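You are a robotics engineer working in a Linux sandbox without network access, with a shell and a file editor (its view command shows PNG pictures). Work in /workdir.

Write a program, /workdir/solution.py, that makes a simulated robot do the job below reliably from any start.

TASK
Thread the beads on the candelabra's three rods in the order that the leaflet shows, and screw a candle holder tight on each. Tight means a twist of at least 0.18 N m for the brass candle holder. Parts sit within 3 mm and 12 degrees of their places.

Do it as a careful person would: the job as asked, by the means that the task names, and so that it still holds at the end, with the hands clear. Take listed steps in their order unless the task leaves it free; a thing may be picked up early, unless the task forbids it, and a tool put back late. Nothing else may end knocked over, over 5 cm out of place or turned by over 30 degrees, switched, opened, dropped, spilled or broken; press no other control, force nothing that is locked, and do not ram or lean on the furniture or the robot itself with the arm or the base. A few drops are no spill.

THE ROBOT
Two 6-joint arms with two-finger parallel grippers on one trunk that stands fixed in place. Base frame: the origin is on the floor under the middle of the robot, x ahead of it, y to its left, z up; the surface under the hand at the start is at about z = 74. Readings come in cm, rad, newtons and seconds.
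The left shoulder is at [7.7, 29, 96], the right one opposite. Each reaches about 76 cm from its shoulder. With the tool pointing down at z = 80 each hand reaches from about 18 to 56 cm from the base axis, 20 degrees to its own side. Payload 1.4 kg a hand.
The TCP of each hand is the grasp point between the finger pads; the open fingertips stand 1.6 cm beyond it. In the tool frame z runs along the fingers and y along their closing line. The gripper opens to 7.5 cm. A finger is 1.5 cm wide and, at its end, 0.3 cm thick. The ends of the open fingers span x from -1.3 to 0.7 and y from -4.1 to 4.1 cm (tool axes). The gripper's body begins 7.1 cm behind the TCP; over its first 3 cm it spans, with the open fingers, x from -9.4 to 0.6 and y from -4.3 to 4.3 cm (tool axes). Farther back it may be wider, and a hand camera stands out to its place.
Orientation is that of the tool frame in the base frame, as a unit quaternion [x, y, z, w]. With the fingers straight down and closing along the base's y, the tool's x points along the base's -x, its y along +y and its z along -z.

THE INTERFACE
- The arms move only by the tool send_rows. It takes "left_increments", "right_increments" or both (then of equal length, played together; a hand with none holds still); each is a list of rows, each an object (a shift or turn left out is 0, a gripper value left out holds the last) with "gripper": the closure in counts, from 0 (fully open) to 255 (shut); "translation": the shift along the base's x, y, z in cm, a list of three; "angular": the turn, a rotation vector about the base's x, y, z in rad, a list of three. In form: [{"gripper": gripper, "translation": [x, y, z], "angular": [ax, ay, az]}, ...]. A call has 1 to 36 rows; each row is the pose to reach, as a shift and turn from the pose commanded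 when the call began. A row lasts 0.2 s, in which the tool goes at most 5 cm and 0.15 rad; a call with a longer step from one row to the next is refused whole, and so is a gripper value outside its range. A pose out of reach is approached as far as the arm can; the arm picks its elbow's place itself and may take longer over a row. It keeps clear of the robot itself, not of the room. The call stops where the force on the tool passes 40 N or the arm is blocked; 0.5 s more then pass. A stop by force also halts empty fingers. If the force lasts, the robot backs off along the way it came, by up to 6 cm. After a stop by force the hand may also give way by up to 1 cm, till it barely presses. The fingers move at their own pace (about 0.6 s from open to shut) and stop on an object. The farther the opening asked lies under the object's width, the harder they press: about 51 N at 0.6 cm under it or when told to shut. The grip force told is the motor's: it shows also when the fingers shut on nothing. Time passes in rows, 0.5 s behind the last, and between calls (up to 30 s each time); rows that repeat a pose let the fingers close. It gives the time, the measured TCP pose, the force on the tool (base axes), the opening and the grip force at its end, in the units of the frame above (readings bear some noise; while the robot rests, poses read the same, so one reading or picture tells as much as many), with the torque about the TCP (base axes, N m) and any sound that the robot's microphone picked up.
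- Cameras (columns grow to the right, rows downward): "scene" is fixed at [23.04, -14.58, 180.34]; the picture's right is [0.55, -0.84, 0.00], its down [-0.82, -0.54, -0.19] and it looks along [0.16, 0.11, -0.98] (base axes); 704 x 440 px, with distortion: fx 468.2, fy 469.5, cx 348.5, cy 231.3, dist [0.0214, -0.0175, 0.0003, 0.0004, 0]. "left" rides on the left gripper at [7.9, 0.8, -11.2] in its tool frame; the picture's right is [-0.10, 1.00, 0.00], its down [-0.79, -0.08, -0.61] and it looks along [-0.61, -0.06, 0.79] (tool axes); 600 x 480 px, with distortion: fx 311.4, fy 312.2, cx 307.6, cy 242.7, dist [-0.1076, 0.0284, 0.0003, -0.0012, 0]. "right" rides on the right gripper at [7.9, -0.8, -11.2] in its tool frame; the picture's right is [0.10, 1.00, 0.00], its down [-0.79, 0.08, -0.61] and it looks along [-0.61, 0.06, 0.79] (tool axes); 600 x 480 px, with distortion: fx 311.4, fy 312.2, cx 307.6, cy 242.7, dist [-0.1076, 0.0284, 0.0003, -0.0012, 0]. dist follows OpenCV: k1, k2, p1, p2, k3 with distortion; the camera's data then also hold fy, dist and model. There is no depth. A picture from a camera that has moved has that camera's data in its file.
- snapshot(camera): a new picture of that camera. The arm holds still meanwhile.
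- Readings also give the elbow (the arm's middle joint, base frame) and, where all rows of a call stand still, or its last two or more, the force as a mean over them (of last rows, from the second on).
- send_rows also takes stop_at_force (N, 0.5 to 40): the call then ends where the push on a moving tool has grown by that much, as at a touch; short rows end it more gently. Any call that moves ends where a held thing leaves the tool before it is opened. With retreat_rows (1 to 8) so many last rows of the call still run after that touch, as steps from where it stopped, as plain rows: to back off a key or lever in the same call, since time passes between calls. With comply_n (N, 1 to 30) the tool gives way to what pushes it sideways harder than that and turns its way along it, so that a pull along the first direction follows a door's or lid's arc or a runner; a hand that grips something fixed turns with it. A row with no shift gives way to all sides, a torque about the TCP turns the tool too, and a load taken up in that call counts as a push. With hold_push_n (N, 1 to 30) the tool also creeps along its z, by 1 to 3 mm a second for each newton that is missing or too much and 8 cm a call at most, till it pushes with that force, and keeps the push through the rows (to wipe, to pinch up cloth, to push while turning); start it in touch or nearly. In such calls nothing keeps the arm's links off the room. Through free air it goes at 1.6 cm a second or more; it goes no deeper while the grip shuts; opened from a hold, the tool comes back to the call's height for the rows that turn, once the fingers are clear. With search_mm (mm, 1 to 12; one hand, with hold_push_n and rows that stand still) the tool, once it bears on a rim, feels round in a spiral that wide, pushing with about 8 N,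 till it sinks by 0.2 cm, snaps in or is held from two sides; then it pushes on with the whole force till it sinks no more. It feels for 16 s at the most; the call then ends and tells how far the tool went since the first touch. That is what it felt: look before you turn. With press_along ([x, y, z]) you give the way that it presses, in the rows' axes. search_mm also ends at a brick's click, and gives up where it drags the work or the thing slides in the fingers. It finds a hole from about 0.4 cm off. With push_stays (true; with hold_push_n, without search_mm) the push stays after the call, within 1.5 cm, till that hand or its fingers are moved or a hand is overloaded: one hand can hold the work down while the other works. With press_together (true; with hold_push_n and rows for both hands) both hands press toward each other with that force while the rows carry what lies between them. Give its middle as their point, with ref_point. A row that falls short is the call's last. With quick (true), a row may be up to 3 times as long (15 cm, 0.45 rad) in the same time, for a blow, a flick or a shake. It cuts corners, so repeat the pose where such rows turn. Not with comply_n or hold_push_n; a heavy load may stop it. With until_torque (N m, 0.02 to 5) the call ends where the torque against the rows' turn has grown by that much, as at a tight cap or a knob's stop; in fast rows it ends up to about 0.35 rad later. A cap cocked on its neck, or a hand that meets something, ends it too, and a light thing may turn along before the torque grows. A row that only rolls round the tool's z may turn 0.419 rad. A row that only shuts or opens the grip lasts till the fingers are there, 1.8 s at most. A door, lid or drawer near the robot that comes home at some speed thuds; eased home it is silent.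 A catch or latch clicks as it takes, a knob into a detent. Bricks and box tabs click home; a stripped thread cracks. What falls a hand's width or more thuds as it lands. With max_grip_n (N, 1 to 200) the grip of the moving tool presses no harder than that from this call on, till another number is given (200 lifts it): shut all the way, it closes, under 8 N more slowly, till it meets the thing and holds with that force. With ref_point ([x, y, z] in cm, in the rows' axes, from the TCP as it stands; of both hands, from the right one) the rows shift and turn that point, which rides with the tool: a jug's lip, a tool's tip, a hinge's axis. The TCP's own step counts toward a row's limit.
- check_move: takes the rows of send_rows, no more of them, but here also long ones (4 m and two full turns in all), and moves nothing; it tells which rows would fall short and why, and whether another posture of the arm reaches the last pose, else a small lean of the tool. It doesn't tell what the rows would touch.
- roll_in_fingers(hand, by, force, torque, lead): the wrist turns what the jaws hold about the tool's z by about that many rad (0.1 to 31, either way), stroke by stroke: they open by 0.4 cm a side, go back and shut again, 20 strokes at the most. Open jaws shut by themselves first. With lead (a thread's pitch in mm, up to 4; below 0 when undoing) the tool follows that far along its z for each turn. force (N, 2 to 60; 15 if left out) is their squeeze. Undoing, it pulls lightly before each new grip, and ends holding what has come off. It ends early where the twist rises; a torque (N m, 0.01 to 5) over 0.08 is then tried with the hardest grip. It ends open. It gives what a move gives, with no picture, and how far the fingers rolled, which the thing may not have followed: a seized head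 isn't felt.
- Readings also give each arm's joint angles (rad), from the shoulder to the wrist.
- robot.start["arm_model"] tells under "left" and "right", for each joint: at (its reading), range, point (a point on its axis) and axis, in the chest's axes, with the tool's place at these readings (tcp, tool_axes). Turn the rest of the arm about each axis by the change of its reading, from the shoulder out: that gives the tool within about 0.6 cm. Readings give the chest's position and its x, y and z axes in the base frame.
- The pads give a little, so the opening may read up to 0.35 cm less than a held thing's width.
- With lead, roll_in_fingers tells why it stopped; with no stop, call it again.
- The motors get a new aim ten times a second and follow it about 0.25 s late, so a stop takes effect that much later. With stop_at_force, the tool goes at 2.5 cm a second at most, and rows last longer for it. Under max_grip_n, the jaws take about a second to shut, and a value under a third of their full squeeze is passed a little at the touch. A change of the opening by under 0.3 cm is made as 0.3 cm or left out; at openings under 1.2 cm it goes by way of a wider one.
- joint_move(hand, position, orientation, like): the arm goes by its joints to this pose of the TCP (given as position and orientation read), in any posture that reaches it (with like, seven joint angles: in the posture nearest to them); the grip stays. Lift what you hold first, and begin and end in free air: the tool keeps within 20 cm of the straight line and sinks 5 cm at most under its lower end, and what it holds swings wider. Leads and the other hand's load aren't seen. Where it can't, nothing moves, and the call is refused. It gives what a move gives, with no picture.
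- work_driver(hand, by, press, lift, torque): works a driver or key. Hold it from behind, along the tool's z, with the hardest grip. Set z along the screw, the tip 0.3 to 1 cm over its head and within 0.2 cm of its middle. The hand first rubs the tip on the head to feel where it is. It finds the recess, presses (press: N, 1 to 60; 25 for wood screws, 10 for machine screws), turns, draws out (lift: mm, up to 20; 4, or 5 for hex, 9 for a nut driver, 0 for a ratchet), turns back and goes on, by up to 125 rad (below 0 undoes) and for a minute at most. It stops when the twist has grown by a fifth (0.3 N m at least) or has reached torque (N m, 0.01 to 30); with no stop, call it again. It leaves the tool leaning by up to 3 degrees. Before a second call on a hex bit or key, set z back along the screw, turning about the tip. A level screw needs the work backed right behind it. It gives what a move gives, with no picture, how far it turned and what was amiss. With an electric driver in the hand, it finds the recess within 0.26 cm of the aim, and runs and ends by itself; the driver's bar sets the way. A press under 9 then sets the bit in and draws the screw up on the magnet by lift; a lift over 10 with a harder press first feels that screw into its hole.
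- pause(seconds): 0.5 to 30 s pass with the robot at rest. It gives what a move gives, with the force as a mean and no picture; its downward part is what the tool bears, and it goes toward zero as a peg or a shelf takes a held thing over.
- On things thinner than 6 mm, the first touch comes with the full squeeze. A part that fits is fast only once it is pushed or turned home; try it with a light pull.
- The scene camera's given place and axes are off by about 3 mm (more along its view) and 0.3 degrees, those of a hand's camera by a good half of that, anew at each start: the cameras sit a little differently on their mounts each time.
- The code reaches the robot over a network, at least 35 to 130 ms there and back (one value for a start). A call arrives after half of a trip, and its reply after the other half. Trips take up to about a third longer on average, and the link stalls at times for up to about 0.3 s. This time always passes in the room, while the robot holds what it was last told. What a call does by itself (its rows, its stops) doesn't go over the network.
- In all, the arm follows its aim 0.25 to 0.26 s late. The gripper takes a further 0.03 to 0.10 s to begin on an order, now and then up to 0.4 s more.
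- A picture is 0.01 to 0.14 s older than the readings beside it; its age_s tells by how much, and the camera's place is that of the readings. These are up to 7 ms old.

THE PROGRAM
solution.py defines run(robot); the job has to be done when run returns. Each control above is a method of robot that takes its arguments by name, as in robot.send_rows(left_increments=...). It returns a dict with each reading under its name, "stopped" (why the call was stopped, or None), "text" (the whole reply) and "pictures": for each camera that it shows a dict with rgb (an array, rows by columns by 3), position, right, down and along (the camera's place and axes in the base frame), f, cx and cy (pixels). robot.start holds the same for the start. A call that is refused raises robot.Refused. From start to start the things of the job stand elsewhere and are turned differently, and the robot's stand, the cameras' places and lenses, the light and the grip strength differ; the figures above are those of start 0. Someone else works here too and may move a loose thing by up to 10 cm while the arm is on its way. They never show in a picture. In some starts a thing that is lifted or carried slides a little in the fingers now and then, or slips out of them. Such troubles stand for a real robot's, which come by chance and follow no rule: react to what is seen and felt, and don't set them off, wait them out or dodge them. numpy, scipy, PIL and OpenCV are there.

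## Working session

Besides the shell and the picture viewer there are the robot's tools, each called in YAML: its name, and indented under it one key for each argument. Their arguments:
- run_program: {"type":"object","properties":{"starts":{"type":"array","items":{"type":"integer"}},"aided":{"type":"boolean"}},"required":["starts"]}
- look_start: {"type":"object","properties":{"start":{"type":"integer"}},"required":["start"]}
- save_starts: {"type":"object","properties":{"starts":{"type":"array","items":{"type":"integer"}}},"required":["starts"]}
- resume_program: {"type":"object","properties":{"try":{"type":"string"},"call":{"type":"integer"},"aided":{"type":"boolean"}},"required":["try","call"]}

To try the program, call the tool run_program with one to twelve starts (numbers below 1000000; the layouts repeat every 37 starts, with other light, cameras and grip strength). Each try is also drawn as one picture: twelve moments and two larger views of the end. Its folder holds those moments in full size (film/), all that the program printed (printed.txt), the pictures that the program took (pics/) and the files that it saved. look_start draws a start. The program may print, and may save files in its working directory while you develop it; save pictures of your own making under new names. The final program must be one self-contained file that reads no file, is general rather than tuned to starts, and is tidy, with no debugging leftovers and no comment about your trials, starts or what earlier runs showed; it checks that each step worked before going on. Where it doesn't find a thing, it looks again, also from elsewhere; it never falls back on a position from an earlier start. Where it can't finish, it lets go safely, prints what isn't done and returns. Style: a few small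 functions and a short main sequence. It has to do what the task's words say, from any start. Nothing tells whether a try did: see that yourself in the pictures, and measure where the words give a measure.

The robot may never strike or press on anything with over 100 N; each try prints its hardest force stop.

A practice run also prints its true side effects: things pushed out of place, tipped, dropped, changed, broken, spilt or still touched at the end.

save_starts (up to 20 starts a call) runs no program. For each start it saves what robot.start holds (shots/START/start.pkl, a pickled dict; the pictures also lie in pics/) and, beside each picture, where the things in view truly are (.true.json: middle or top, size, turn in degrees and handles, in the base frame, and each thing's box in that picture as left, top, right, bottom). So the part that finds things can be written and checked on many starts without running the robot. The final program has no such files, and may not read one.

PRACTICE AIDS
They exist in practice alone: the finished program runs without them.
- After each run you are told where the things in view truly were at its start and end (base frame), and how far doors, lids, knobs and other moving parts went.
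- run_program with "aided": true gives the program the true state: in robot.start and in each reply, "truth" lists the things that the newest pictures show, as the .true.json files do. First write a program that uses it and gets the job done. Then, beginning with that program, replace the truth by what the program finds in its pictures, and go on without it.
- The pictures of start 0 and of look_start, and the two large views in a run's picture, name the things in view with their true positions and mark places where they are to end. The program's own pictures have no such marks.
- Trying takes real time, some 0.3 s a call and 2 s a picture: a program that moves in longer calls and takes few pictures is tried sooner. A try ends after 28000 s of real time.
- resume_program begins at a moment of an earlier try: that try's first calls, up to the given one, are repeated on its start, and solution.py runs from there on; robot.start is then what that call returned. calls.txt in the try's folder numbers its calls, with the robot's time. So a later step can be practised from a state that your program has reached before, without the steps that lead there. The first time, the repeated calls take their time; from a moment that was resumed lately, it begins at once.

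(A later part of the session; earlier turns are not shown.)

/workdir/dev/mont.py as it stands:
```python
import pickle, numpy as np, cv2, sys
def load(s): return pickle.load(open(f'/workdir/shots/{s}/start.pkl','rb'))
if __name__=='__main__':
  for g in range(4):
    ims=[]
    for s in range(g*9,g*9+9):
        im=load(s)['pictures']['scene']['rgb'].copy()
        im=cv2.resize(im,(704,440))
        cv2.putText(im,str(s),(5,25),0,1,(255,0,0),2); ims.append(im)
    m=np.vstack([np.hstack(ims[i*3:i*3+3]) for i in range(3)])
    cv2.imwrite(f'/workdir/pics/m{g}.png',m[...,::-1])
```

View /workdir/pics/m0.png

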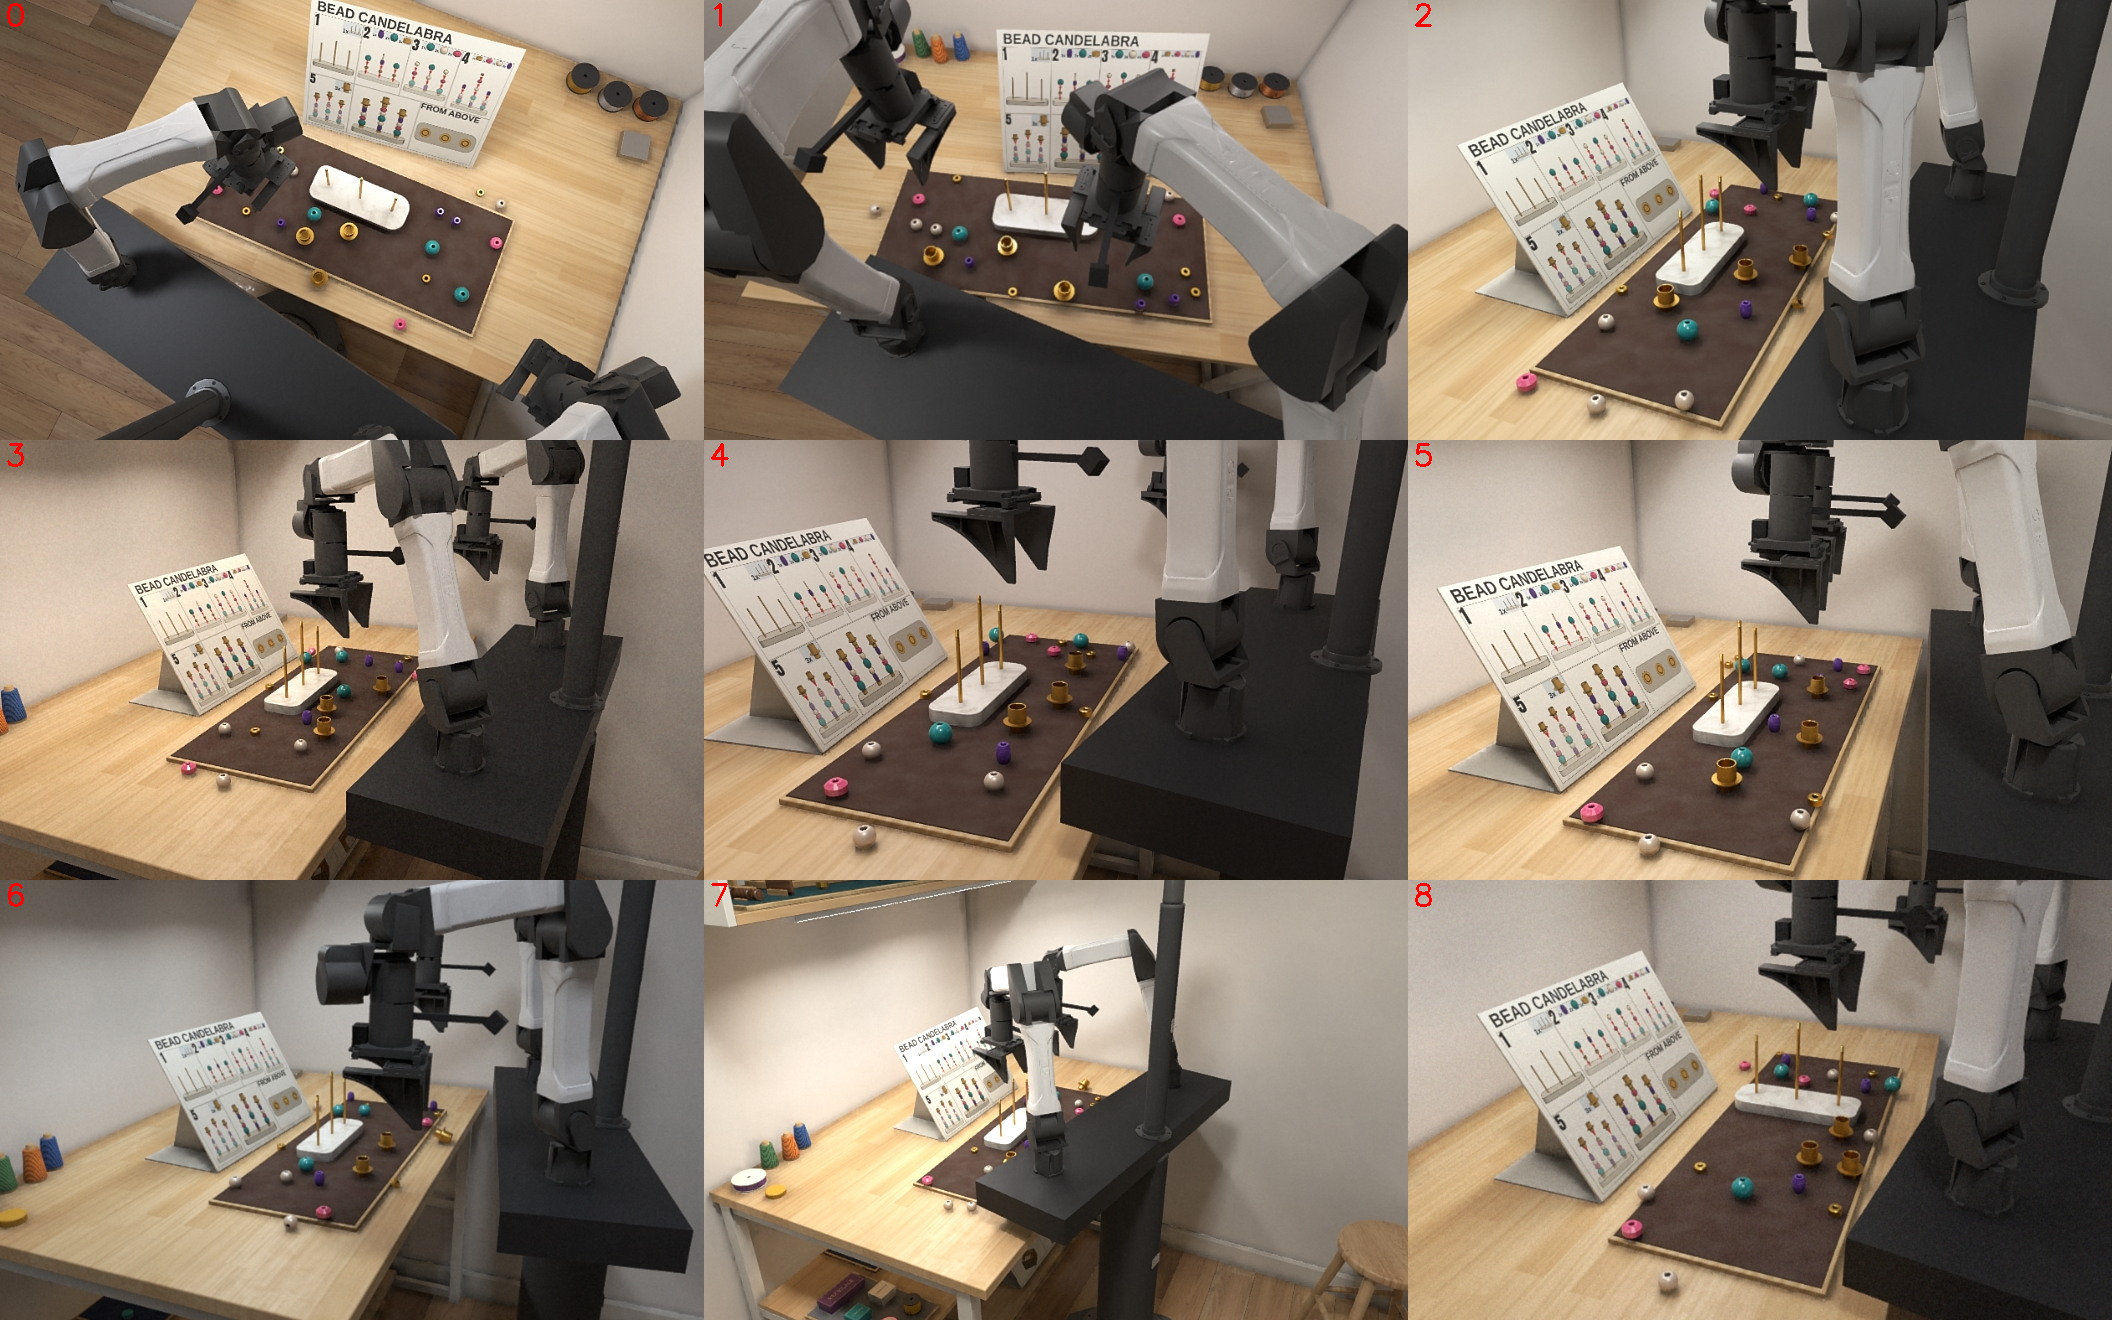

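View /workdir/pics/m2.png

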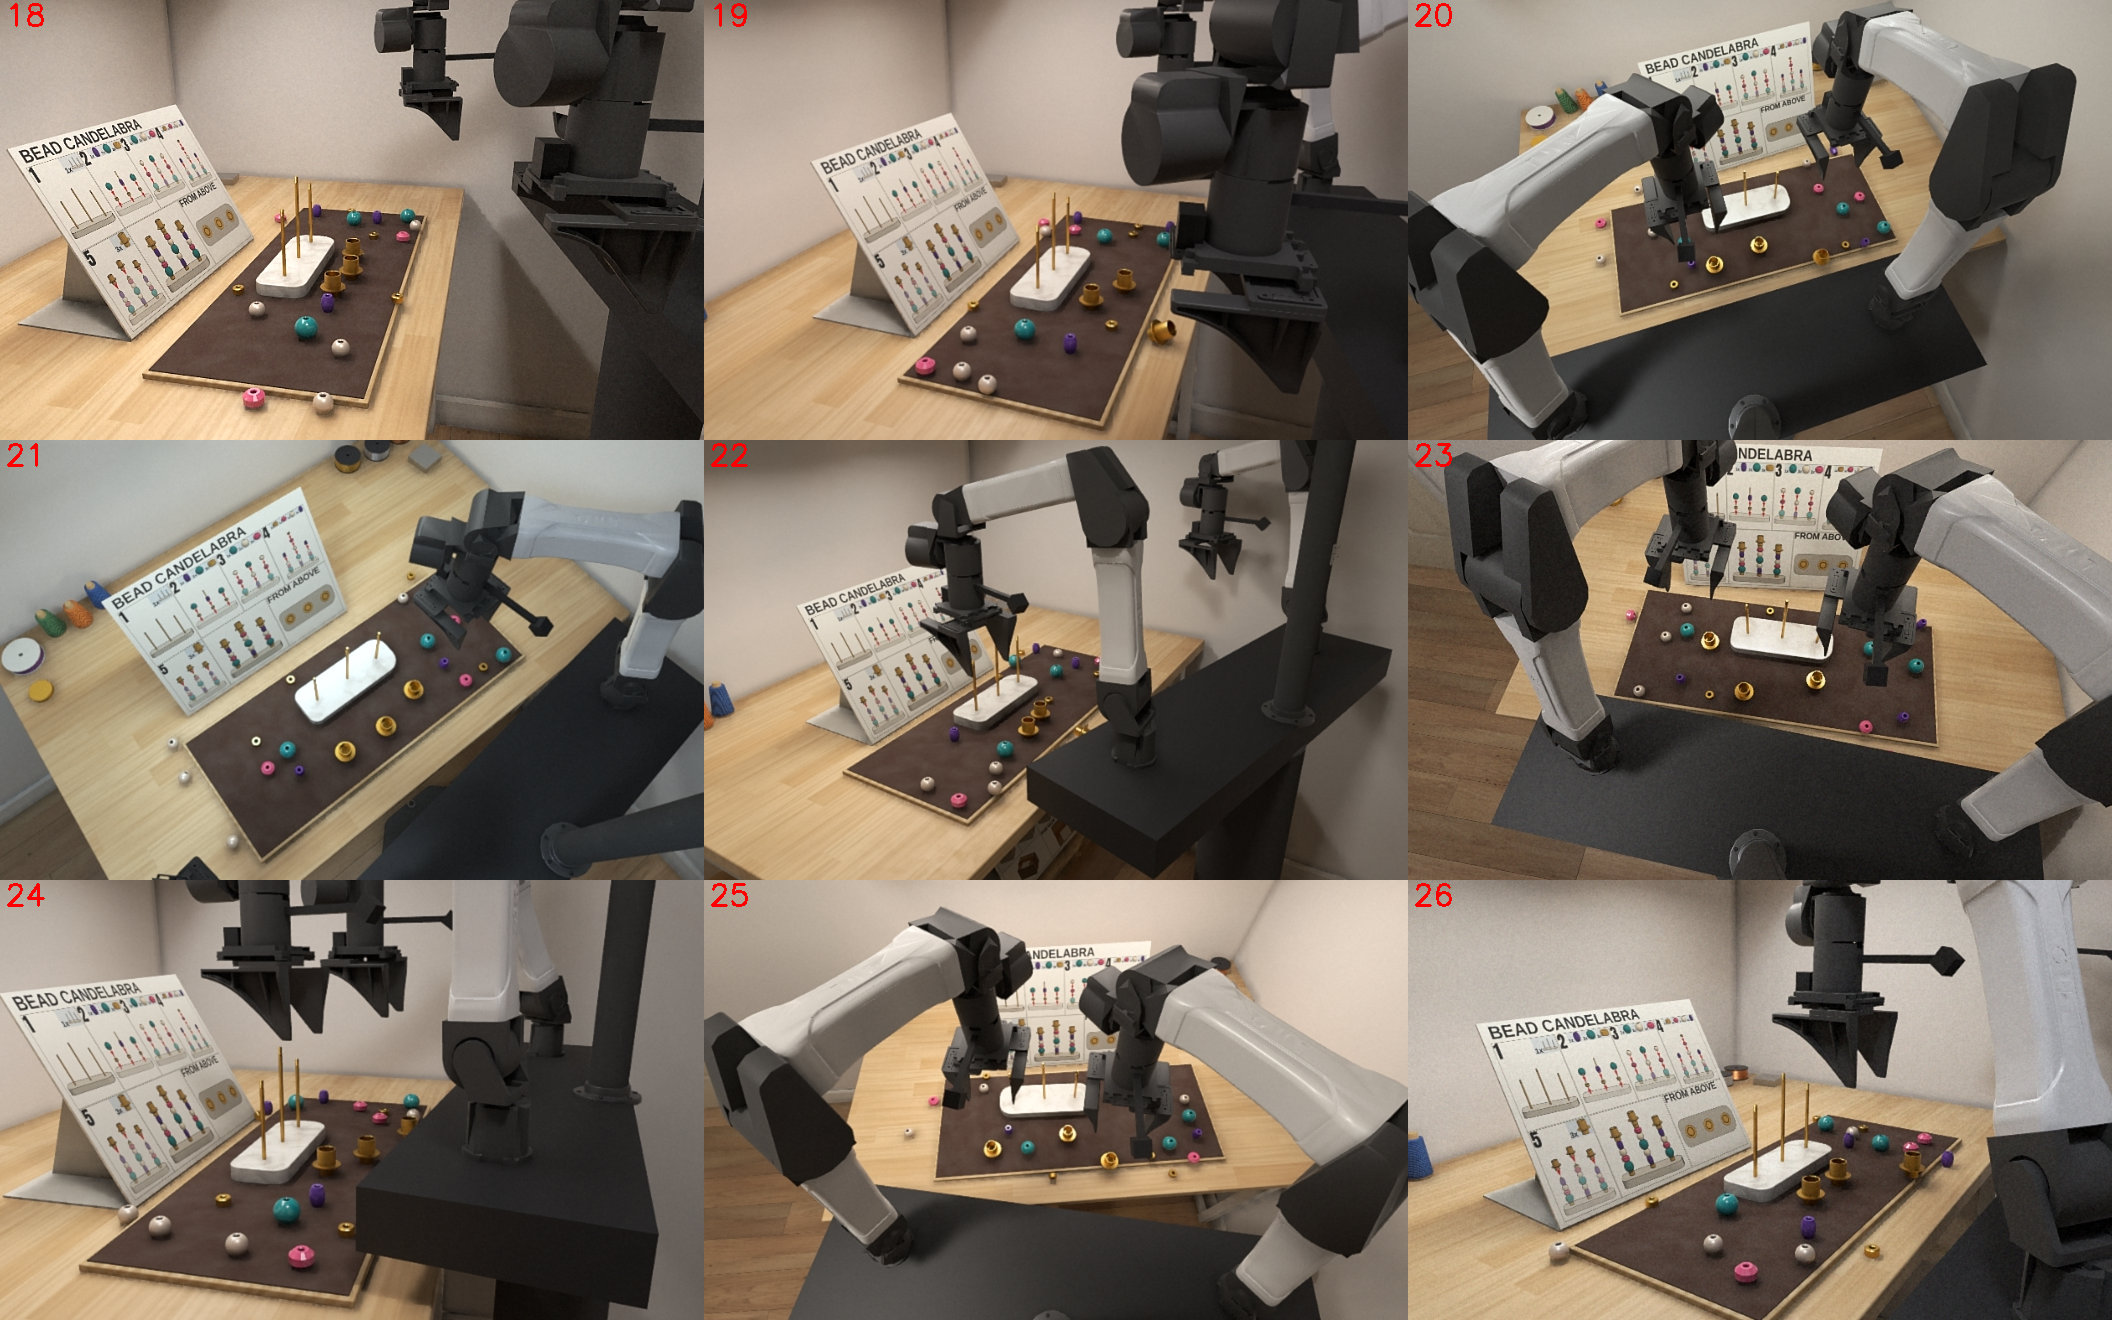

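```bash
cd /workdir; python3 - <<'E'
import sys; sys.path.insert(0,'/workdir/dev')
from mont import *
import json, collections
names=collections.Counter()
for s in range(40):
    T={}
    for c in ['scene','left','right']:
        for x in json.load(open(f'/workdir/shots/{s}/pics/000_{c}.true.json'))['things']:
            T[(x['name'],tuple(x['centre']))]=x
    cnt=collections.Counter(k[0] for k in T)
    names.update(cnt)
    odd=[(x['name'][:10],x['centre'],x['tilt']) for x in T.values() if x['tilt'] not in (0,180)]
    P=np.array([x['centre'] for x in T.values()])
    print(s,len(T),[cnt[k] for k in sorted(cnt)],'x',P[:,0].min(),P[:,0].max(),'y',P[:,1].min(),P[:,1].max(),odd)
print(names)
E
python3 - <<'E'
import sys; sys.path.insert(0,'/workdir/dev')
from mont import *
im=load(0)['pictures']['scene']['rgb'][0:175,295:535]
cv2.imwrite('/workdir/pics/leaf0.png',cv2.resize(im,None,fx=6,fy=6,interpolation=cv2.INTER_CUBIC)[...,::-1])
E
```

```text
0 16 [1, 4, 3, 3, 3, 2] x 28.6 64.5 y -32.9 35.3 []
1 16 [1, 4, 3, 3, 3, 2] x 22.2 50.6 y -14.6 55.5 [('large crea', [28.4, 55.5, 75.2], 120)]
2 16 [1, 4, 3, 3, 3, 2] x 25.6 58.0 y -35.7 34.0 [('gold space', [25.6, 1.1, 75.0], 50)]
3 16 [1, 4, 3, 3, 3, 2] x 34.1 65.9 y -34.6 34.1 [('pink facet', [65.9, -29.1, 75.3], 56), ('pink facet', [34.1, -25.5, 75.1], 25)]
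4 16 [1, 4, 3, 3, 3, 2] x 28.7 61.0 y -18.8 49.3 []
5 16 [1, 4, 3, 3, 3, 2] x 28.4 56.9 y -31.9 35.8 []
6 16 [1, 4, 3, 3, 3, 2] x 30.0 64.3 y -37.6 33.5 [('large crea', [49.7, 33.5, 75.2], 100), ('gold space', [34.7, 13.7, 75.0], 52)]
7 16 [1, 3, 4, 3, 3, 2] x 21.3 51.5 y -26.7 42.9 []
8 16 [1, 4, 3, 3, 3, 2] x 23.6 60.7 y -20.5 48.2 []
9 16 [1, 4, 3, 3, 3, 2] x 30.5 61.1 y -47.6 20.6 []
10 16 [1, 4, 3, 3, 3, 2] x 25.1 54.5 y -24.5 43.5 []
11 16 [1, 4, 3, 3, 3, 2] x 28.6 54.7 y -38.2 31.8 [('pink facet', [28.6, -34.0, 75.3], 55), ('large crea', [33.4, 29.2, 75.2], 100)]
12 16 [1, 4, 3, 3, 3, 2] x 28.4 62.0 y -36.7 32.9 []
13 16 [1, 4, 3, 3, 3, 2] x 22.7 55.0 y -38.3 31.3 [('large crea', [34.5, 31.3, 75.2], 60)]
14 16 [1, 4, 3, 3, 3, 2] x 27.0 67.6 y -11.3 55.5 [('pink facet', [27.0, 50.2, 75.3], 55)]
15 16 [1, 4, 3, 3, 3, 2] x 29.0 68.4 y -19.8 45.9 []
16 16 [1, 4, 3, 3, 3, 2] x 25.3 57.7 y -37.7 34.5 [('pink facet', [25.3, -26.0, 75.3], 55)]
17 16 [1, 4, 3, 3, 3, 2] x 22.0 52.1 y -36.4 32.7 []
18 16 [1, 4, 3, 3, 3, 2] x 40.5 69.8 y -37.3 31.9 []
19 16 [1, 4, 3, 3, 3, 2] x 31.6 67.4 y -41.9 22.1 []
20 16 [1, 4, 3, 3, 3, 2] x 23.4 55.9 y -43.1 26.5 [('purple bar', [53.1, -41.2, 75.0], 96), ('large crea', [55.9, 15.2, 75.2], 141)]
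21 16 [1, 4, 3, 3, 3, 2] x 27.2 60.6 y -26.3 41.2 [('large crea', [37.2, 41.2, 75.2], 80), ('large crea', [53.4, 40.6, 75.2], 120)]
22 16 [1, 4, 3, 3, 3, 2] x 25.9 68.4 y -13.8 49.3 []
23 16 [1, 4, 3, 3, 3, 2] x 17.8 51.3 y -28.0 39.5 [('gold space', [51.3, -21.4, 74.9], 30), ('pink facet', [39.3, 39.5, 75.3], 90)]
24 16 [1, 4, 3, 3, 3, 2] x 21.4 55.0 y -20.0 41.1 [('gold space', [54.5, -5.5, 74.9], 136)]
25 16 [1, 4, 3, 3, 3, 2] x 25.9 59.9 y -30.0 41.0 [('gold space', [25.9, 3.8, 74.9], 90)]
26 16 [1, 4, 3, 3, 3, 2] x 30.1 63.0 y -30.9 34.1 []
27 16 [1, 4, 3, 3, 3, 2] x 20.0 52.1 y -26.7 39.7 [('large crea', [31.1, 39.7, 75.2], 120), ('large crea', [20.0, 16.6, 75.2], 120), ('pink facet', [49.7, 37.7, 75.3], 56)]
28 16 [1, 4, 3, 3, 3, 2] x 34.5 65.8 y -24.7 46.2 [('gold space', [34.5, -4.8, 75.0], 46)]
29 16 [1, 4, 3, 3, 3, 2] x 24.7 61.5 y -38.8 34.5 [('large teal', [61.5, -38.8, 75.6], 33)]
30 16 [1, 4, 3, 3, 3, 2] x 32.5 62.7 y -27.5 37.7 []
31 16 [1, 4, 3, 3, 3, 2] x 33.1 63.8 y -36.5 33.5 [('large crea', [51.7, 33.1, 75.2], 80), ('large crea', [63.8, 23.2, 75.1], 2)]
32 16 [1, 4, 3, 3, 3, 2] x 26.8 56.1 y -28.8 26.4 []
33 16 [1, 4, 3, 3, 3, 2] x 19.3 59.9 y -26.9 46.3 []
34 16 [1, 4, 3, 3, 3, 2] x 27.7 64.7 y -33.6 36.3 []
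35 16 [1, 4, 3, 3, 3, 2] x 30.5 62.7 y -47.7 21.9 [('pink facet', [55.7, -47.7, 75.2], 34)]
36 16 [1, 4, 3, 3, 3, 2] x 31.7 71.7 y -33.3 25.6 [('purple bar', [71.7, -24.7, 75.0], 84)]
37 16 [1, 4, 3, 3, 3, 2] x 28.6 64.5 y -32.9 35.3 []
38 16 [1, 4, 3, 3, 3, 2] x 22.2 50.6 y -14.6 55.5 [('large crea', [28.4, 55.5, 75.2], 121)]
39 16 [1, 4, 3, 3, 3, 2] x 25.6 58.0 y -35.7 34.0 [('gold space', [25.6, 1.1, 75.0], 50)]
Counter({'gold spacer bead': 159, 'large cream pearl': 121, 'large teal bead': 120, 'pink faceted bead': 120, 'purple barrel bead': 80, 'candelabra base': 40})
```

View /workdir/pics/leaf0.png

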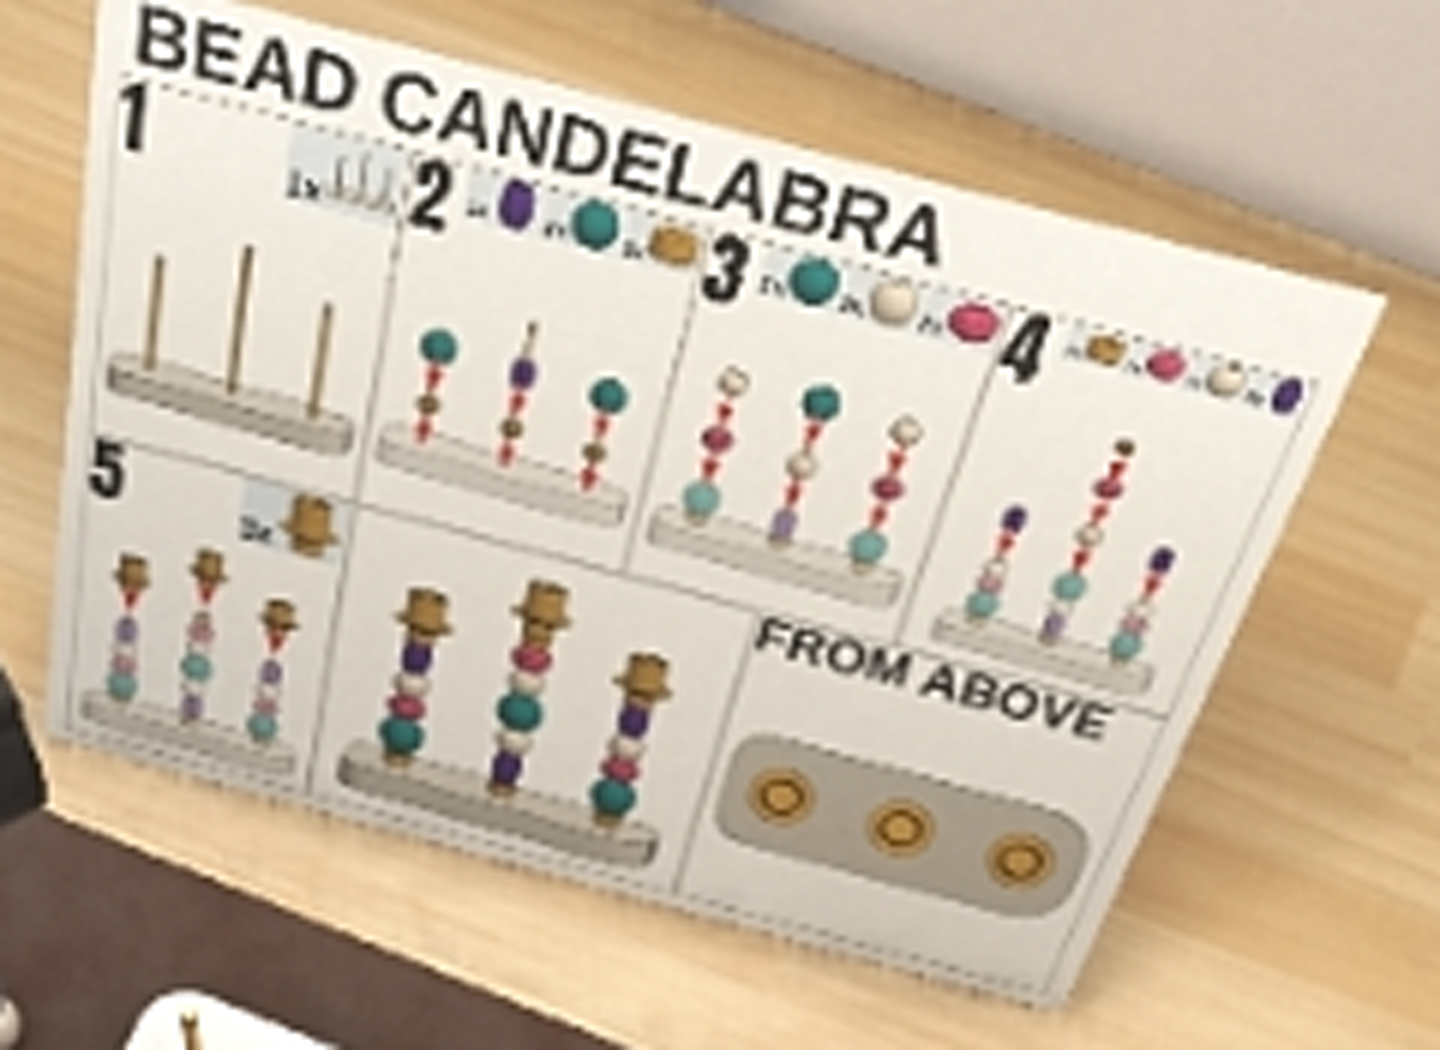

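```bash
cd /workdir; cat > solution.py <<'E'
import numpy as np, time, pickle, os
from scipy.spatial.transform import Rotation as Rot
def show(r):
    print({k:v for k,v in r.items() if k not in('pictures','text','truth','arm_model')}, list(r.get('pictures',{})))
    print(r['text'])
def run(robot):
    print(os.getcwd(), [a for a in dir(robot) if not a.startswith('__')])
    s=robot.start
    print(s.keys()); print(s.get('truth'))
    log=[]
    def mv(d,a=(0,0,0),n=10,g=None,hand='left'):
        rows=[{'translation':list(np.array(d)*(i+1)/n),'angular':list(np.array(a)*(i+1)/n)} for i in range(n)]
        if g is not None:
            for r in rows: r['gripper']=g
        t=time.time()
        r=robot.send_rows(**{hand+'_increments':rows}); print('dt',time.time()-t); show(r); return r
    r=mv([0,-3,-8])
    t=time.time();r=robot.snapshot(camera='left');print('dt',time.time()-t); show(r); print(r.get('truth'))
    r=mv([3,-8,-5])
    r=robot.snapshot(camera='left')
    r=mv([0,0,0],g=180,n=5)
    r=robot.snapshot(camera='left')
    r=robot.snapshot(camera='scene')
    r=robot.check_move(left_increments=[{'translation':[30,0,10]},{'translation':[10,-40,10]}]); print(r)
    r=mv([0,0,14],g=0)
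    r=mv([12,0,0],g=0)
    r=robot.snapshot(camera='left')
    r=robot.pause(seconds=1); show(r)
E
```

```text
(no output)
```

run_program:
  starts: [0]
  aided: true

```text
start 0: the program ran to its end; ended at 13 s after 12 calls; force stops 0; side effects: none; picture: runs/004_start0/film.png
truly, at the start (base frame, cm): candelabra base middle [47.6, -1.6, 83.5], turned -80.0 degrees; gold spacer bead middle [47.3, 20.6, 75.6], turned 93.0 degrees; large teal bead middle [46.8, -21.4, 76.6], turned -117.0 degrees; pink faceted bead middle [55.6, -32.9, 76.0], turned -118.0 degrees; large cream pearl middle [46.6, 35.3, 75.1], turned -170.0 degrees; purple barrel bead middle [54.7, -18.6, 76.4], turned -24.0 degrees; gold spacer bead middle [31.0, 18.8, 75.6], turned 26.0 degrees; purple barrel bead middle [54.9, -22.8, 76.4], turned 43.0 degrees; large cream pearl middle [37.7, 30.8, 76.2], turned -159.0 degrees; large teal bead middle [41.4, -32.1, 76.6], turned 43.0 degrees; large cream pearl middle [44.8, 15.2, 76.2], turned -174.0 degrees; pink faceted bead middle [28.6, -24.3, 74.9], turned -23.0 degrees; gold spacer bead middle [64.5, -24.2, 74.5], turned 23.0 degrees; gold spacer bead middle [40.2, -23.8, 75.6], turned -162.0 degrees; large teal bead middle [38.8, 5.2, 76.6], turned -68.0 degrees; pink faceted bead middle [31.6, 27.5, 76.0], turned -73.0 degrees
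truly, at the end (base frame, cm): candelabra base middle [47.6, -1.6, 83.5], turned -80.0 degrees; gold spacer bead middle [47.3, 20.6, 75.6], turned 93.0 degrees; large teal bead middle [46.8, -21.4, 76.6], turned -117.0 degrees; pink faceted bead middle [55.6, -32.9, 76.0], turned -118.0 degrees; large cream pearl middle [46.6, 35.3, 75.1], turned -170.0 degrees; purple barrel bead middle [54.7, -18.6, 76.4], turned -24.0 degrees; gold spacer bead middle [31.0, 18.8, 75.6], turned 26.0 degrees; purple barrel bead middle [54.9, -22.8, 76.4], turned 43.0 degrees; large cream pearl middle [37.7, 30.8, 76.2], turned -159.0 degrees; large teal bead middle [41.4, -32.1, 76.6], turned 43.0 degrees; large cream pearl middle [44.8, 15.2, 76.2], turned -174.0 degrees; pink faceted bead middle [28.6, -24.3, 74.9], turned -23.0 degrees; gold spacer bead middle [64.5, -24.2, 74.5], turned 23.0 degrees; gold spacer bead middle [40.2, -23.8, 75.6], turned -162.0 degrees; large teal bead middle [38.8, 5.2, 76.6], turned -68.0 degrees; pink faceted bead middle [31.6, 27.5, 76.0], turned -73.0 degrees
.6, -2.7]
left_wrist_torque: [-0.31, -0.45, 0.05]
left_gripper_width: 7.48
left_grasp_force: 0.0
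left_joint angles: [0.689, 0.649, 0.0, 0.939, 1.459, 1.576, 0.691]
left_elbow: [19.81, 18.62, 117.01]
left hand out of reach, approached as far as the arm can: row 2 (row 2: joint 4 at its end (1 is at the shoulder); short by 1.3 cm and 0.0 rad)
right_position: [26.31, -45.75, 100.69]
right_orientation: [0.0, 1.0, -0.006, 0.001]
right_ft_force: [-0.4, -0.7, 0.7]
right_wrist_torque: [-0.01, 0.01, 0.0]
right_gripper_width: 7.5
right_grasp_force: 0.0
right_joint angles: [-0.56, 0.077, 0.0, 1.639, 1.419, 1.581, -0.562]
right_elbow: [9.4, -32.1, 122.28]
left joints allow a turn about the tool's z of: [0.175, -1.396]
chest position: [-0.01, 0.0, 96.01]
chest axes: [[1.0, 0.0, 0.0], [0.0, 1.0, 0.0], [0.0, 0.0, 1.0]]
{'stopped': None, 'time_s': 12.7, 'left_position': [36.23, 1.5, 98.39], 'left_orientation': [-0.001, 0.999, -0.029, 0.038], 'left_ft_force': [-3.5, 2.7, -2.9], 'left_mean force': [-3.1, 2.46, -3.39], 'left_wrist_torque': [-0.36, -0.43, 0.01], 'left_gripper_width': 7.48, 'left_grasp_force': 0.0, 'left_joint angles': [0.689, 0.648, 0.0, 0.939, 1.459, 1.576, 0.693], 'left_elbow': [19.81, 18.62, 117.01], 'right_position': [26.31, -45.75, 100.69], 'right_orientation': [0.0, 1.0, -0.006, 0.001], 'right_ft_force': [0.3, -0.1, 0.4], 'right_mean force': [0.16, 0.02, 0.11], 'right_wrist_torque': [0.0, 0.0, -0.01], 'right_gripper_width': 7.5, 'right_grasp_force': 0.0, 'right_joint angles': [-0.56, 0.077, 0.0, 1.639, 1.419, 1.581, -0.562], 'right_elbow': [9.4, -32.1, 122.28], 'chest position': [-0.01, 0.0, 96.01], 'chest axes': [[1.0, 0.0, 0.0], [0.0, 1.0, 0.0], [0.0, 0.0, 1.0]]} []
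time_s: 12.7
left_position: [36.23, 1.5, 98.39]
left_orientation: [-0.001, 0.999, -0.029, 0.038]
left_ft_force: [-3.5, 2.7, -2.9]
left_mean force: [-3.1, 2.46, -3.39]
left_wrist_torque: [-0.36, -0.43, 0.01]
left_gripper_width: 7.48
left_grasp_force: 0.0
left_joint angles: [0.689, 0.648, 0.0, 0.939, 1.459, 1.576, 0.693]
left_elbow: [19.81, 18.62, 117.01]
right_position: [26.31, -45.75, 100.69]
right_orientation: [0.0, 1.0, -0.006, 0.001]
right_ft_force: [0.3, -0.1, 0.4]
right_mean force: [0.16, 0.02, 0.11]
right_wrist_torque: [0.0, 0.0, -0.01]
right_gripper_width: 7.5
right_grasp_force: 0.0
right_joint angles: [-0.56, 0.077, 0.0, 1.639, 1.419, 1.581, -0.562]
right_elbow: [9.4, -32.1, 122.28]
chest position: [-0.01, 0.0, 96.01]
chest axes: [[1.0, 0.0, 0.0], [0.0, 1.0, 0.0], [0.0, 0.0, 1.0]]
```

```bash
cd /workdir; ls -R runs/004_start0; cat runs/004_start0/calls.txt; grep -v -E "^(right_|chest)" runs/004_start0/printed.txt | cut -c1-900 | head -90
```

```text
runs/004_start0:
calls.txt
film
film.png
pics
printed.txt
solution.py

runs/004_start0/film:
00_0s.png
01_0s.png
02_5s.png
03_5s.png
04_5s.png
05_7s.png
06_7s.png
07_13s.png
08_13s.png
09_13s.png
10_13s.png
11_13s.png

runs/004_start0/pics:
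000_left.json
000_left.png
000_right.json
000_right.png
000_scene.json
000_scene.png
002_left.json
002_left.png
005_left.json
005_left.png
007_left.json
007_left.png
008_scene.json
008_scene.png
012_left.json
012_left.png
1 2.6 s send_rows
2 2.6 s snapshot
3 5.2 s send_rows
4 5.3 s snapshot
5 7.2 s send_rows
6 7.3 s snapshot
7 7.4 s snapshot
8 7.4 s check_move
9 10.1 s send_rows
10 11.1 s send_rows
11 11.1 s snapshot
12 12.7 s pause
/workdir/runs/004_start0 ['Refused', '_answer', '_n', 'start']
dict_keys(['stopped', 'text', 'time_s', 'left_position', 'left_orientation', 'left_ft_force', 'left_wrist_torque', 'left_gripper_width', 'left_grasp_force', 'left_joint angles', 'left_elbow', 'right_position', 'right_orientation', 'right_ft_force', 'right_wrist_torque', 'right_gripper_width', 'right_grasp_force', 'right_joint angles', 'right_elbow', 'chest position', 'chest axes', 'truth', 'pictures', 'arm_model'])
[{'name': 'candelabra base', 'centre': [47.6, -1.6, 83.5], 'size': [23.0, 8.4, 16.7], 'yaw': -80.0, 'tilt': 0, 'foot_top_z': [75.1, 91.8]}, {'name': 'gold spacer bead', 'centre': [47.3, 20.6, 75.6], 'size': [1.9, 1.9, 1.1], 'yaw': 93.0, 'tilt': 0, 'foot_top_z': [75.1, 76.2]}, {'name': 'large teal bead', 'centre': [46.8, -21.4, 76.6], 'size': [3.2, 3.2, 3.0], 'yaw': -117.0, 'tilt': 0, 'foot_top_z': [75.1, 78.1]}, {'name': 'pink faceted bead', 'centre': [55.6, -32.9, 76.0], 'size': [2.6, 2.6, 1.8], 'yaw': -118.0, 'tilt': 0, 'foot_top_z': [75.1, 76.9]}, {'name': 'large cream pearl', 'centre': [46.6, 35.3, 75.1], 'size': [2.4, 2.4, 2.1], 'yaw': -170.0, 'tilt': 0, 'foot_top_z': [74.0, 76.1]}, {'name': 'purple barrel bead', 'centre': [54.7, -18.6, 76.4], 'size': [2.0, 2.0, 2.6], 'yaw': -24.0, 'tilt': 0, 'foot_top_z': [75.1, 77.7]}, {'name': 'gold spacer bead', 'centre': [31.0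, 18.8, 75.6], 'si
dt 1.133927583694458
{'stopped': None, 'time_s': 2.6, 'left_position': [30.8, 10.56, 89.84], 'left_orientation': [0.001, 1.0, -0.004, 0.008], 'left_ft_force': [1.6, -0.7, 0.4], 'left_wrist_torque': [0.01, 0.06, -0.03], 'left_gripper_width': 7.5, 'left_grasp_force': 0.2, 'left_joint angles': [0.588, 0.325, 0.0, 1.772, 1.028, 1.573, 0.586], 'left_elbow': [14.7, 24.19, 121.0], 'right_position': [26.31, -45.75, 100.69], 'right_orientation': [0.0, 1.0, -0.006, 0.001], 'right_ft_force': [-0.1, 0.5, 0.0], 'right_wrist_torque': [0.0, 0.02, 0.01], 'right_gripper_width': 7.5, 'right_grasp_force': 0.0, 'right_joint angles': [-0.56, 0.077, 0.0, 1.639, 1.419, 1.581, -0.562], 'right_elbow': [9.4, -32.1, 122.28], "left joints allow a turn about the tool's z of": [2.793, -1.396], 'chest position': [-0.01, 0.0, 96.01], 'chest axes': [[1.0, 0.0, 0.0], [0.0, 1.0, 0.0], [0.0, 0.0, 1.0]]} []
time_s: 2.6
left_position: [30.8, 10.56, 89.84]
left_orientation: [0.001, 1.0, -0.004, 0.008]
left_ft_force: [1.6, -0.7, 0.4]
left_wrist_torque: [0.01, 0.06, -0.03]
left_gripper_width: 7.5
left_grasp_force: 0.2
left_joint angles: [0.588, 0.325, 0.0, 1.772, 1.028, 1.573, 0.586]
left_elbow: [14.7, 24.19, 121.0]
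left joints allow a turn about the tool's z of: [2.793, -1.396]
dt 0.46796751022338867
{'stopped': None, 'taken': ''} ['left']
taken
[{'name': 'candelabra base', 'centre': [47.6, -1.6, 83.5], 'size': [23.0, 8.4, 16.7], 'yaw': -80.0, 'tilt': 0, 'foot_top_z': [75.1, 91.8]}, {'name': 'gold spacer bead', 'centre': [47.3, 20.6, 75.6], 'size': [1.9, 1.9, 1.1], 'yaw': 93.0, 'tilt': 0, 'foot_top_z': [75.1, 76.2]}, {'name': 'large teal bead', 'centre': [46.8, -21.4, 76.6], 'size': [3.2, 3.2, 3.0], 'yaw': -117.0, 'tilt': 0, 'foot_top_z': [75.1, 78.1]}, {'name': 'pink faceted bead', 'centre': [55.6, -32.9, 76.0], 'size': [2.6, 2.6, 1.8], 'yaw': -118.0, 'tilt': 0, 'foot_top_z': [75.1, 76.9]}, {'name': 'large cream pearl', 'centre': [46.6, 35.3, 75.1], 'size': [2.4, 2.4, 2.1], 'yaw': -170.0, 'tilt': 0, 'foot_top_z': [74.0, 76.1]}, {'name': 'purple barrel bead', 'centre': [54.7, -18.6, 76.4], 'size': [2.0, 2.0, 2.6], 'yaw': -24.0, 'tilt': 0, 'foot_top_z': [75.1, 77.7]}, {'name': 'gold spacer bead', 'centre': [31.0, 18.8, 75.6], 'si
dt 1.1590933799743652
{'stopped': None, 'time_s': 5.2, 'left_position': [33.71, 2.46, 84.68], 'left_orientation': [0.002, 1.0, -0.007, 0.008], 'left_ft_force': [-2.4, 2.2, 0.4], 'left_wrist_torque': [-0.05, -0.03, -0.04], 'left_gripper_width': 7.5, 'left_grasp_force': 0.0, 'left_joint angles': [0.709, 0.651, 0.0, 1.494, 0.977, 1.571, 0.707], 'left_elbow': [19.6, 18.29, 117.0], 'right_position': [26.31, -45.75, 100.69], 'right_orientation': [0.0, 1.0, -0.006, 0.001], 'right_ft_force': [0.6, -0.4, 0.5], 'right_wrist_torque': [0.0, 0.03, -0.01], 'right_gripper_width': 7.5, 'right_grasp_force': 0.0, 'right_joint angles': [-0.56, 0.077, 0.0, 1.639, 1.419, 1.581, -0.562], 'right_elbow': [9.4, -32.1, 122.28], "left joints allow a turn about the tool's z of": [2.793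, -1.222], 'chest position': [-0.01, 0.0, 96.01], 'chest axes': [[1.0, 0.0, 0.0], [0.0, 1.0, 0.0], [0.0, 0.0, 1.0]]} []
time_s: 5.2
left_position: [33.71, 2.46, 84.68]
left_orientation: [0.002, 1.0, -0.007, 0.008]
left_ft_force: [-2.4, 2.2, 0.4]
left_wrist_torque: [-0.05, -0.03, -0.04]
left_gripper_width: 7.5
left_grasp_force: 0.0
left_joint angles: [0.709, 0.651, 0.0, 1.494, 0.977, 1.571, 0.707]
left_elbow: [19.6, 18.29, 117.0]
left joints allow a turn about the tool's z of: [2.793, -1.222]
dt 0.8221843242645264
{'stopped': None, 'time_s': 7.2, 'left_position': [33.74, 2.57, 84.6], 'left_orientation': [0.001, 1.0, -0.004, 0.009], 'left_ft_force': [-1.8, 1.5, -0.7], 'left_mean force': [-2.47, 2.08, -0.31], 'left_wrist_torque': [-0.03, -0.04, 0.03], 'left_gripper_width': 2.18, 'left_grasp_force': 0.0, 'left_joint angles': [0.709, 0.651, 0.0, 1.496, 0.976, 1.576, 0.707], 'left_elbow': [19.7, 18.29, 117.01], 'right_position': [26.31, -45.75, 100.69], 'right_orientation': [0.0, 1.0, -0.006, 0.001], 'right_ft_force': [0.5, 0.0, 0.0], 'right_mean force': [0.03, 0.1, 0.08], 'right_wrist_torque': [-0.01, -0.02, 0.01], 'right_gripper_width': 7.5, 'right_grasp_force': 0.1, 'right_joint angles': [-0.56, 0.077, 0.0, 1.639, 1.419, 1.581, -0.562], 'right_elbow': [9.4, -32.1, 122.28], "left joints allow a turn about the tool's z of": [2.793, -1.222], 'chest position': [-0.01, 0.0, 96.01], 'chest axes': [[1.0, 0
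time_s: 7.2
left_position: [33.74, 2.57, 84.6]
left_orientation: [0.001, 1.0, -0.004, 0.009]
left_ft_force: [-1.8, 1.5, -0.7]
left_mean force: [-2.47, 2.08, -0.31]
left_wrist_torque: [-0.03, -0.04, 0.03]
left_gripper_width: 2.18
left_grasp_force: 0.0
left_joint angles: [0.709, 0.651, 0.0, 1.496, 0.976, 1.576, 0.707]
left_elbow: [19.7, 18.29, 117.01]
left joints allow a turn about the tool's z of: [2.793, -1.222]
{'stopped': None, 'text': 'left hand would fall short: row 1, 2 (row 1: joint 4 at its end (1 is at the shoulder); short by 19.8 cm and 0.0 rad; no clear posture reaches the last pose from here)', 'left hand would fall short': 'row 1, 2 (row 1: joint 4 at its end (1 is at the shoulder); short by 19.8 cm and 0.0 rad; no clear posture reaches the last pose from here)', 'truth': [{'name': 'candelabra base', 'centre': [47.6, -1.6, 83.5], 'size': [23.0, 8.4, 16.7], 'yaw': -80.0, 'tilt': 0, 'foot_top_z': [75.1, 91.8]}, {'name': 'gold spacer bead', 'centre': [47.3, 20.6, 75.6], 'size': [1.9, 1.9, 1.1], 'yaw': 93.0, 'tilt': 0, 'foot_top_z': [75.1, 76.2]}, {'name': 'large teal bead', 'centre': [46.8, -21.4, 76.6], 'size': [3.2, 3.2, 3.0], 'yaw': -117.0, 'tilt': 0, 'foot_top_z': [75.1, 78.1]}, {'name': 'pink faceted bead', 'centre': [55.6, -32.9, 76.0], 'size': [2.6, 2.6, 1.8], 'yaw': -118.0, 'til
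dt 1.1833381652832031
{'stopped': None, 'time_s': 10.1, 'left_position': [34.7, 1.81, 98.58], 'left_orientation': [0.0, 0.999, -0.021, 0.029], 'left_ft_force': [4.6, -3.1, 1.3], 'left_wrist_torque': [-0.23, -0.2, -0.06], 'left_gripper_width': 7.48, 'left_grasp_force': 0.0, 'left_joint angles': [0.707, 0.607, 0.0, 0.998, 1.466, 1.576, 0.709], 'left_elbow': [19.0, 18.9, 117.71], 'right_position': [26.31, -45.76, 100.69], 'right_orientation': [0.0, 1.0, -0.006, 0.001], 'right_ft_force': [-0.3, 0.7, 0.5], 'right_wrist_torque': [-0.01, -0.02, 0.0], 'right_gripper_width': 7.5, 'right_grasp_force': 0.1, 'right_joint angles': [-0.562, 0.077, 0.0, 1.639, 1.419, 1.581, -0.562], 'right_elbow': [9.4, -32.1, 122.28], "left joints allow a turn about the tool's z of": [0.175, -1.222], 'chest position': [-0.01, 0.0, 96.01], 'chest axes': [[1.0, 0.0, 0.0], [0.0, 1.0, 0.0], [0.0, 0.0, 1.0]]} []
time_s: 10.1
left_position: [34.7, 1.81, 98.58]
left_orientation: [0.0, 0.999, -0.021, 0.029]
left_ft_force: [4.6, -3.1, 1.3]
left_wrist_torque: [-0.23, -0.2, -0.06]
left_gripper_width: 7.48
left_grasp_force: 0.0
left_joint angles: [0.707, 0.607, 0.0, 0.998, 1.466, 1.576, 0.709]
left_elbow: [19.0, 18.9, 117.71]
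left joints allow a turn about the tool's z of: [0.175, -1.222]
dt 0.46669793128967285
{'stopped': None, 'time_s': 11.1, 'left_position': [36.23, 1.5, 98.39], 'left_orientation': [-0.001, 0.999, -0.029, 0.038], 'left_ft_force': [-3.7, 2.6, -2.7], 'left_wrist_torque': [-0.31, -0.45, 0.05], 'left_gripper_width': 7.48, 'left_grasp_force': 0.0, 'left_joint angles': [0.689, 0.649, 0.0, 0.939, 1.459, 1.576, 0.691], 'left_elbow': [19.81, 18.62, 117.01], 'left hand out of reach, approached as far as the arm can': 'row 2 (row 2: joint 4 at its end (1 is at the shoulder); short by 1.3 cm and 0.0 rad)', 'right_position': [26.31, -45.75, 100.69], 'right_orientation': [0.0, 1.0, -0.006, 0.001], 'right_ft_force': [-0.4, -0.7, 0.7], 'right_wrist_torque': [-0.01, 0.01, 0.0], 'right_gripper_width': 7.5, 'right_grasp_force': 0.0, 'right_joint angles': [-0.56, 0.077, 0.0, 1.639, 1.419, 1.581, -0.562], 'right_elbow': [9.4, -32.1, 122.28], "left joints allow a turn about the tool's z of": [0.1
time_s: 11.1
left_position: [36.23, 1.5, 98.39]
left_orientation: [-0.001, 0.999, -0.029, 0.038]
left_ft_force: [-3.7, 2.6, -2.7]
left_wrist_torque: [-0.31, -0.45, 0.05]
left_gripper_width: 7.48
left_grasp_force: 0.0
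left_joint angles: [0.689, 0.649, 0.0, 0.939, 1.459, 1.576, 0.691]
left_elbow: [19.81, 18.62, 117.01]
left hand out of reach, approached as far as the arm can: row 2 (row 2: joint 4 at its end (1 is at the shoulder); short by 1.3 cm and 0.0 rad)
left joints allow a turn about the tool's z of: [0.175, -1.396]
{'stopped': None, 'time_s': 12.7, 'left_position': [36.23, 1.5, 98.39], 'left_orientation': [-0.001, 0.999, -0.029, 0.038], 'left_ft_force': [-3.5, 2.7, -2.9], 'left_mean force': [-3.1, 2.46, -3.39], 'left_wrist_torque': [-0.36, -0.43, 0.01], 'left_gripper_width': 7.48, 'left_grasp_force': 0.0, 'left_joint angles': [0.689, 0.648, 0.0, 0.939, 1.459, 1.576, 0.693], 'left_elbow': [19.81, 18.62, 117.01], 'right_position': [26.31, -45.75, 100.69], 'right_orientation': [0.0, 1.0, -0.006, 0.001], 'right_ft_force': [0.3, -0.1, 0.4], 'right_mean force': [0.16, 0.02, 0.11], 'right_wrist_torque': [0.0, 0.0, -0.01], 'right_gripper_width': 7.5, 'right_grasp_force': 0.0, 'right_joint angles': [-0.56, 0.077, 0.0, 1.639, 1.419, 1.581, -0.562], 'right_elbow': [9.4, -32.1, 122.28], 'chest position': [-0.01, 0.0, 96.01], 'chest axes': [[1.0, 0.0, 0.0], [0.0, 1.0, 0.0], [0.0, 0.0, 1.0]]} []
time_s: 12.7
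left_position: [36.23, 1.5, 98.39]
left_orientation: [-0.001, 0.999, -0.029, 0.038]
left_ft_force: [-3.5, 2.7, -2.9]
left_mean force: [-3.1, 2.46, -3.39]
left_wrist_torque: [-0.36, -0.43, 0.01]
left_gripper_width: 7.48
left_grasp_force: 0.0
left_joint angles: [0.689, 0.648, 0.0, 0.939, 1.459, 1.576, 0.693]
left_elbow: [19.81, 18.62, 117.01]
```

```bash
cd /workdir; python3 -c "
import cv2,numpy as np
p='runs/004_start0/pics/'
a=[cv2.imread(p+n+'.png') for n in ['002_left','005_left','007_left','012_left']]
cv2.imwrite('pics/a.png',cv2.resize(np.vstack([np.hstack(a[:2]),np.hstack(a[2:])]),None,fx=1.4,fy=1.4,interpolation=cv2.INTER_CUBIC))"
```

```text
(no output)
```

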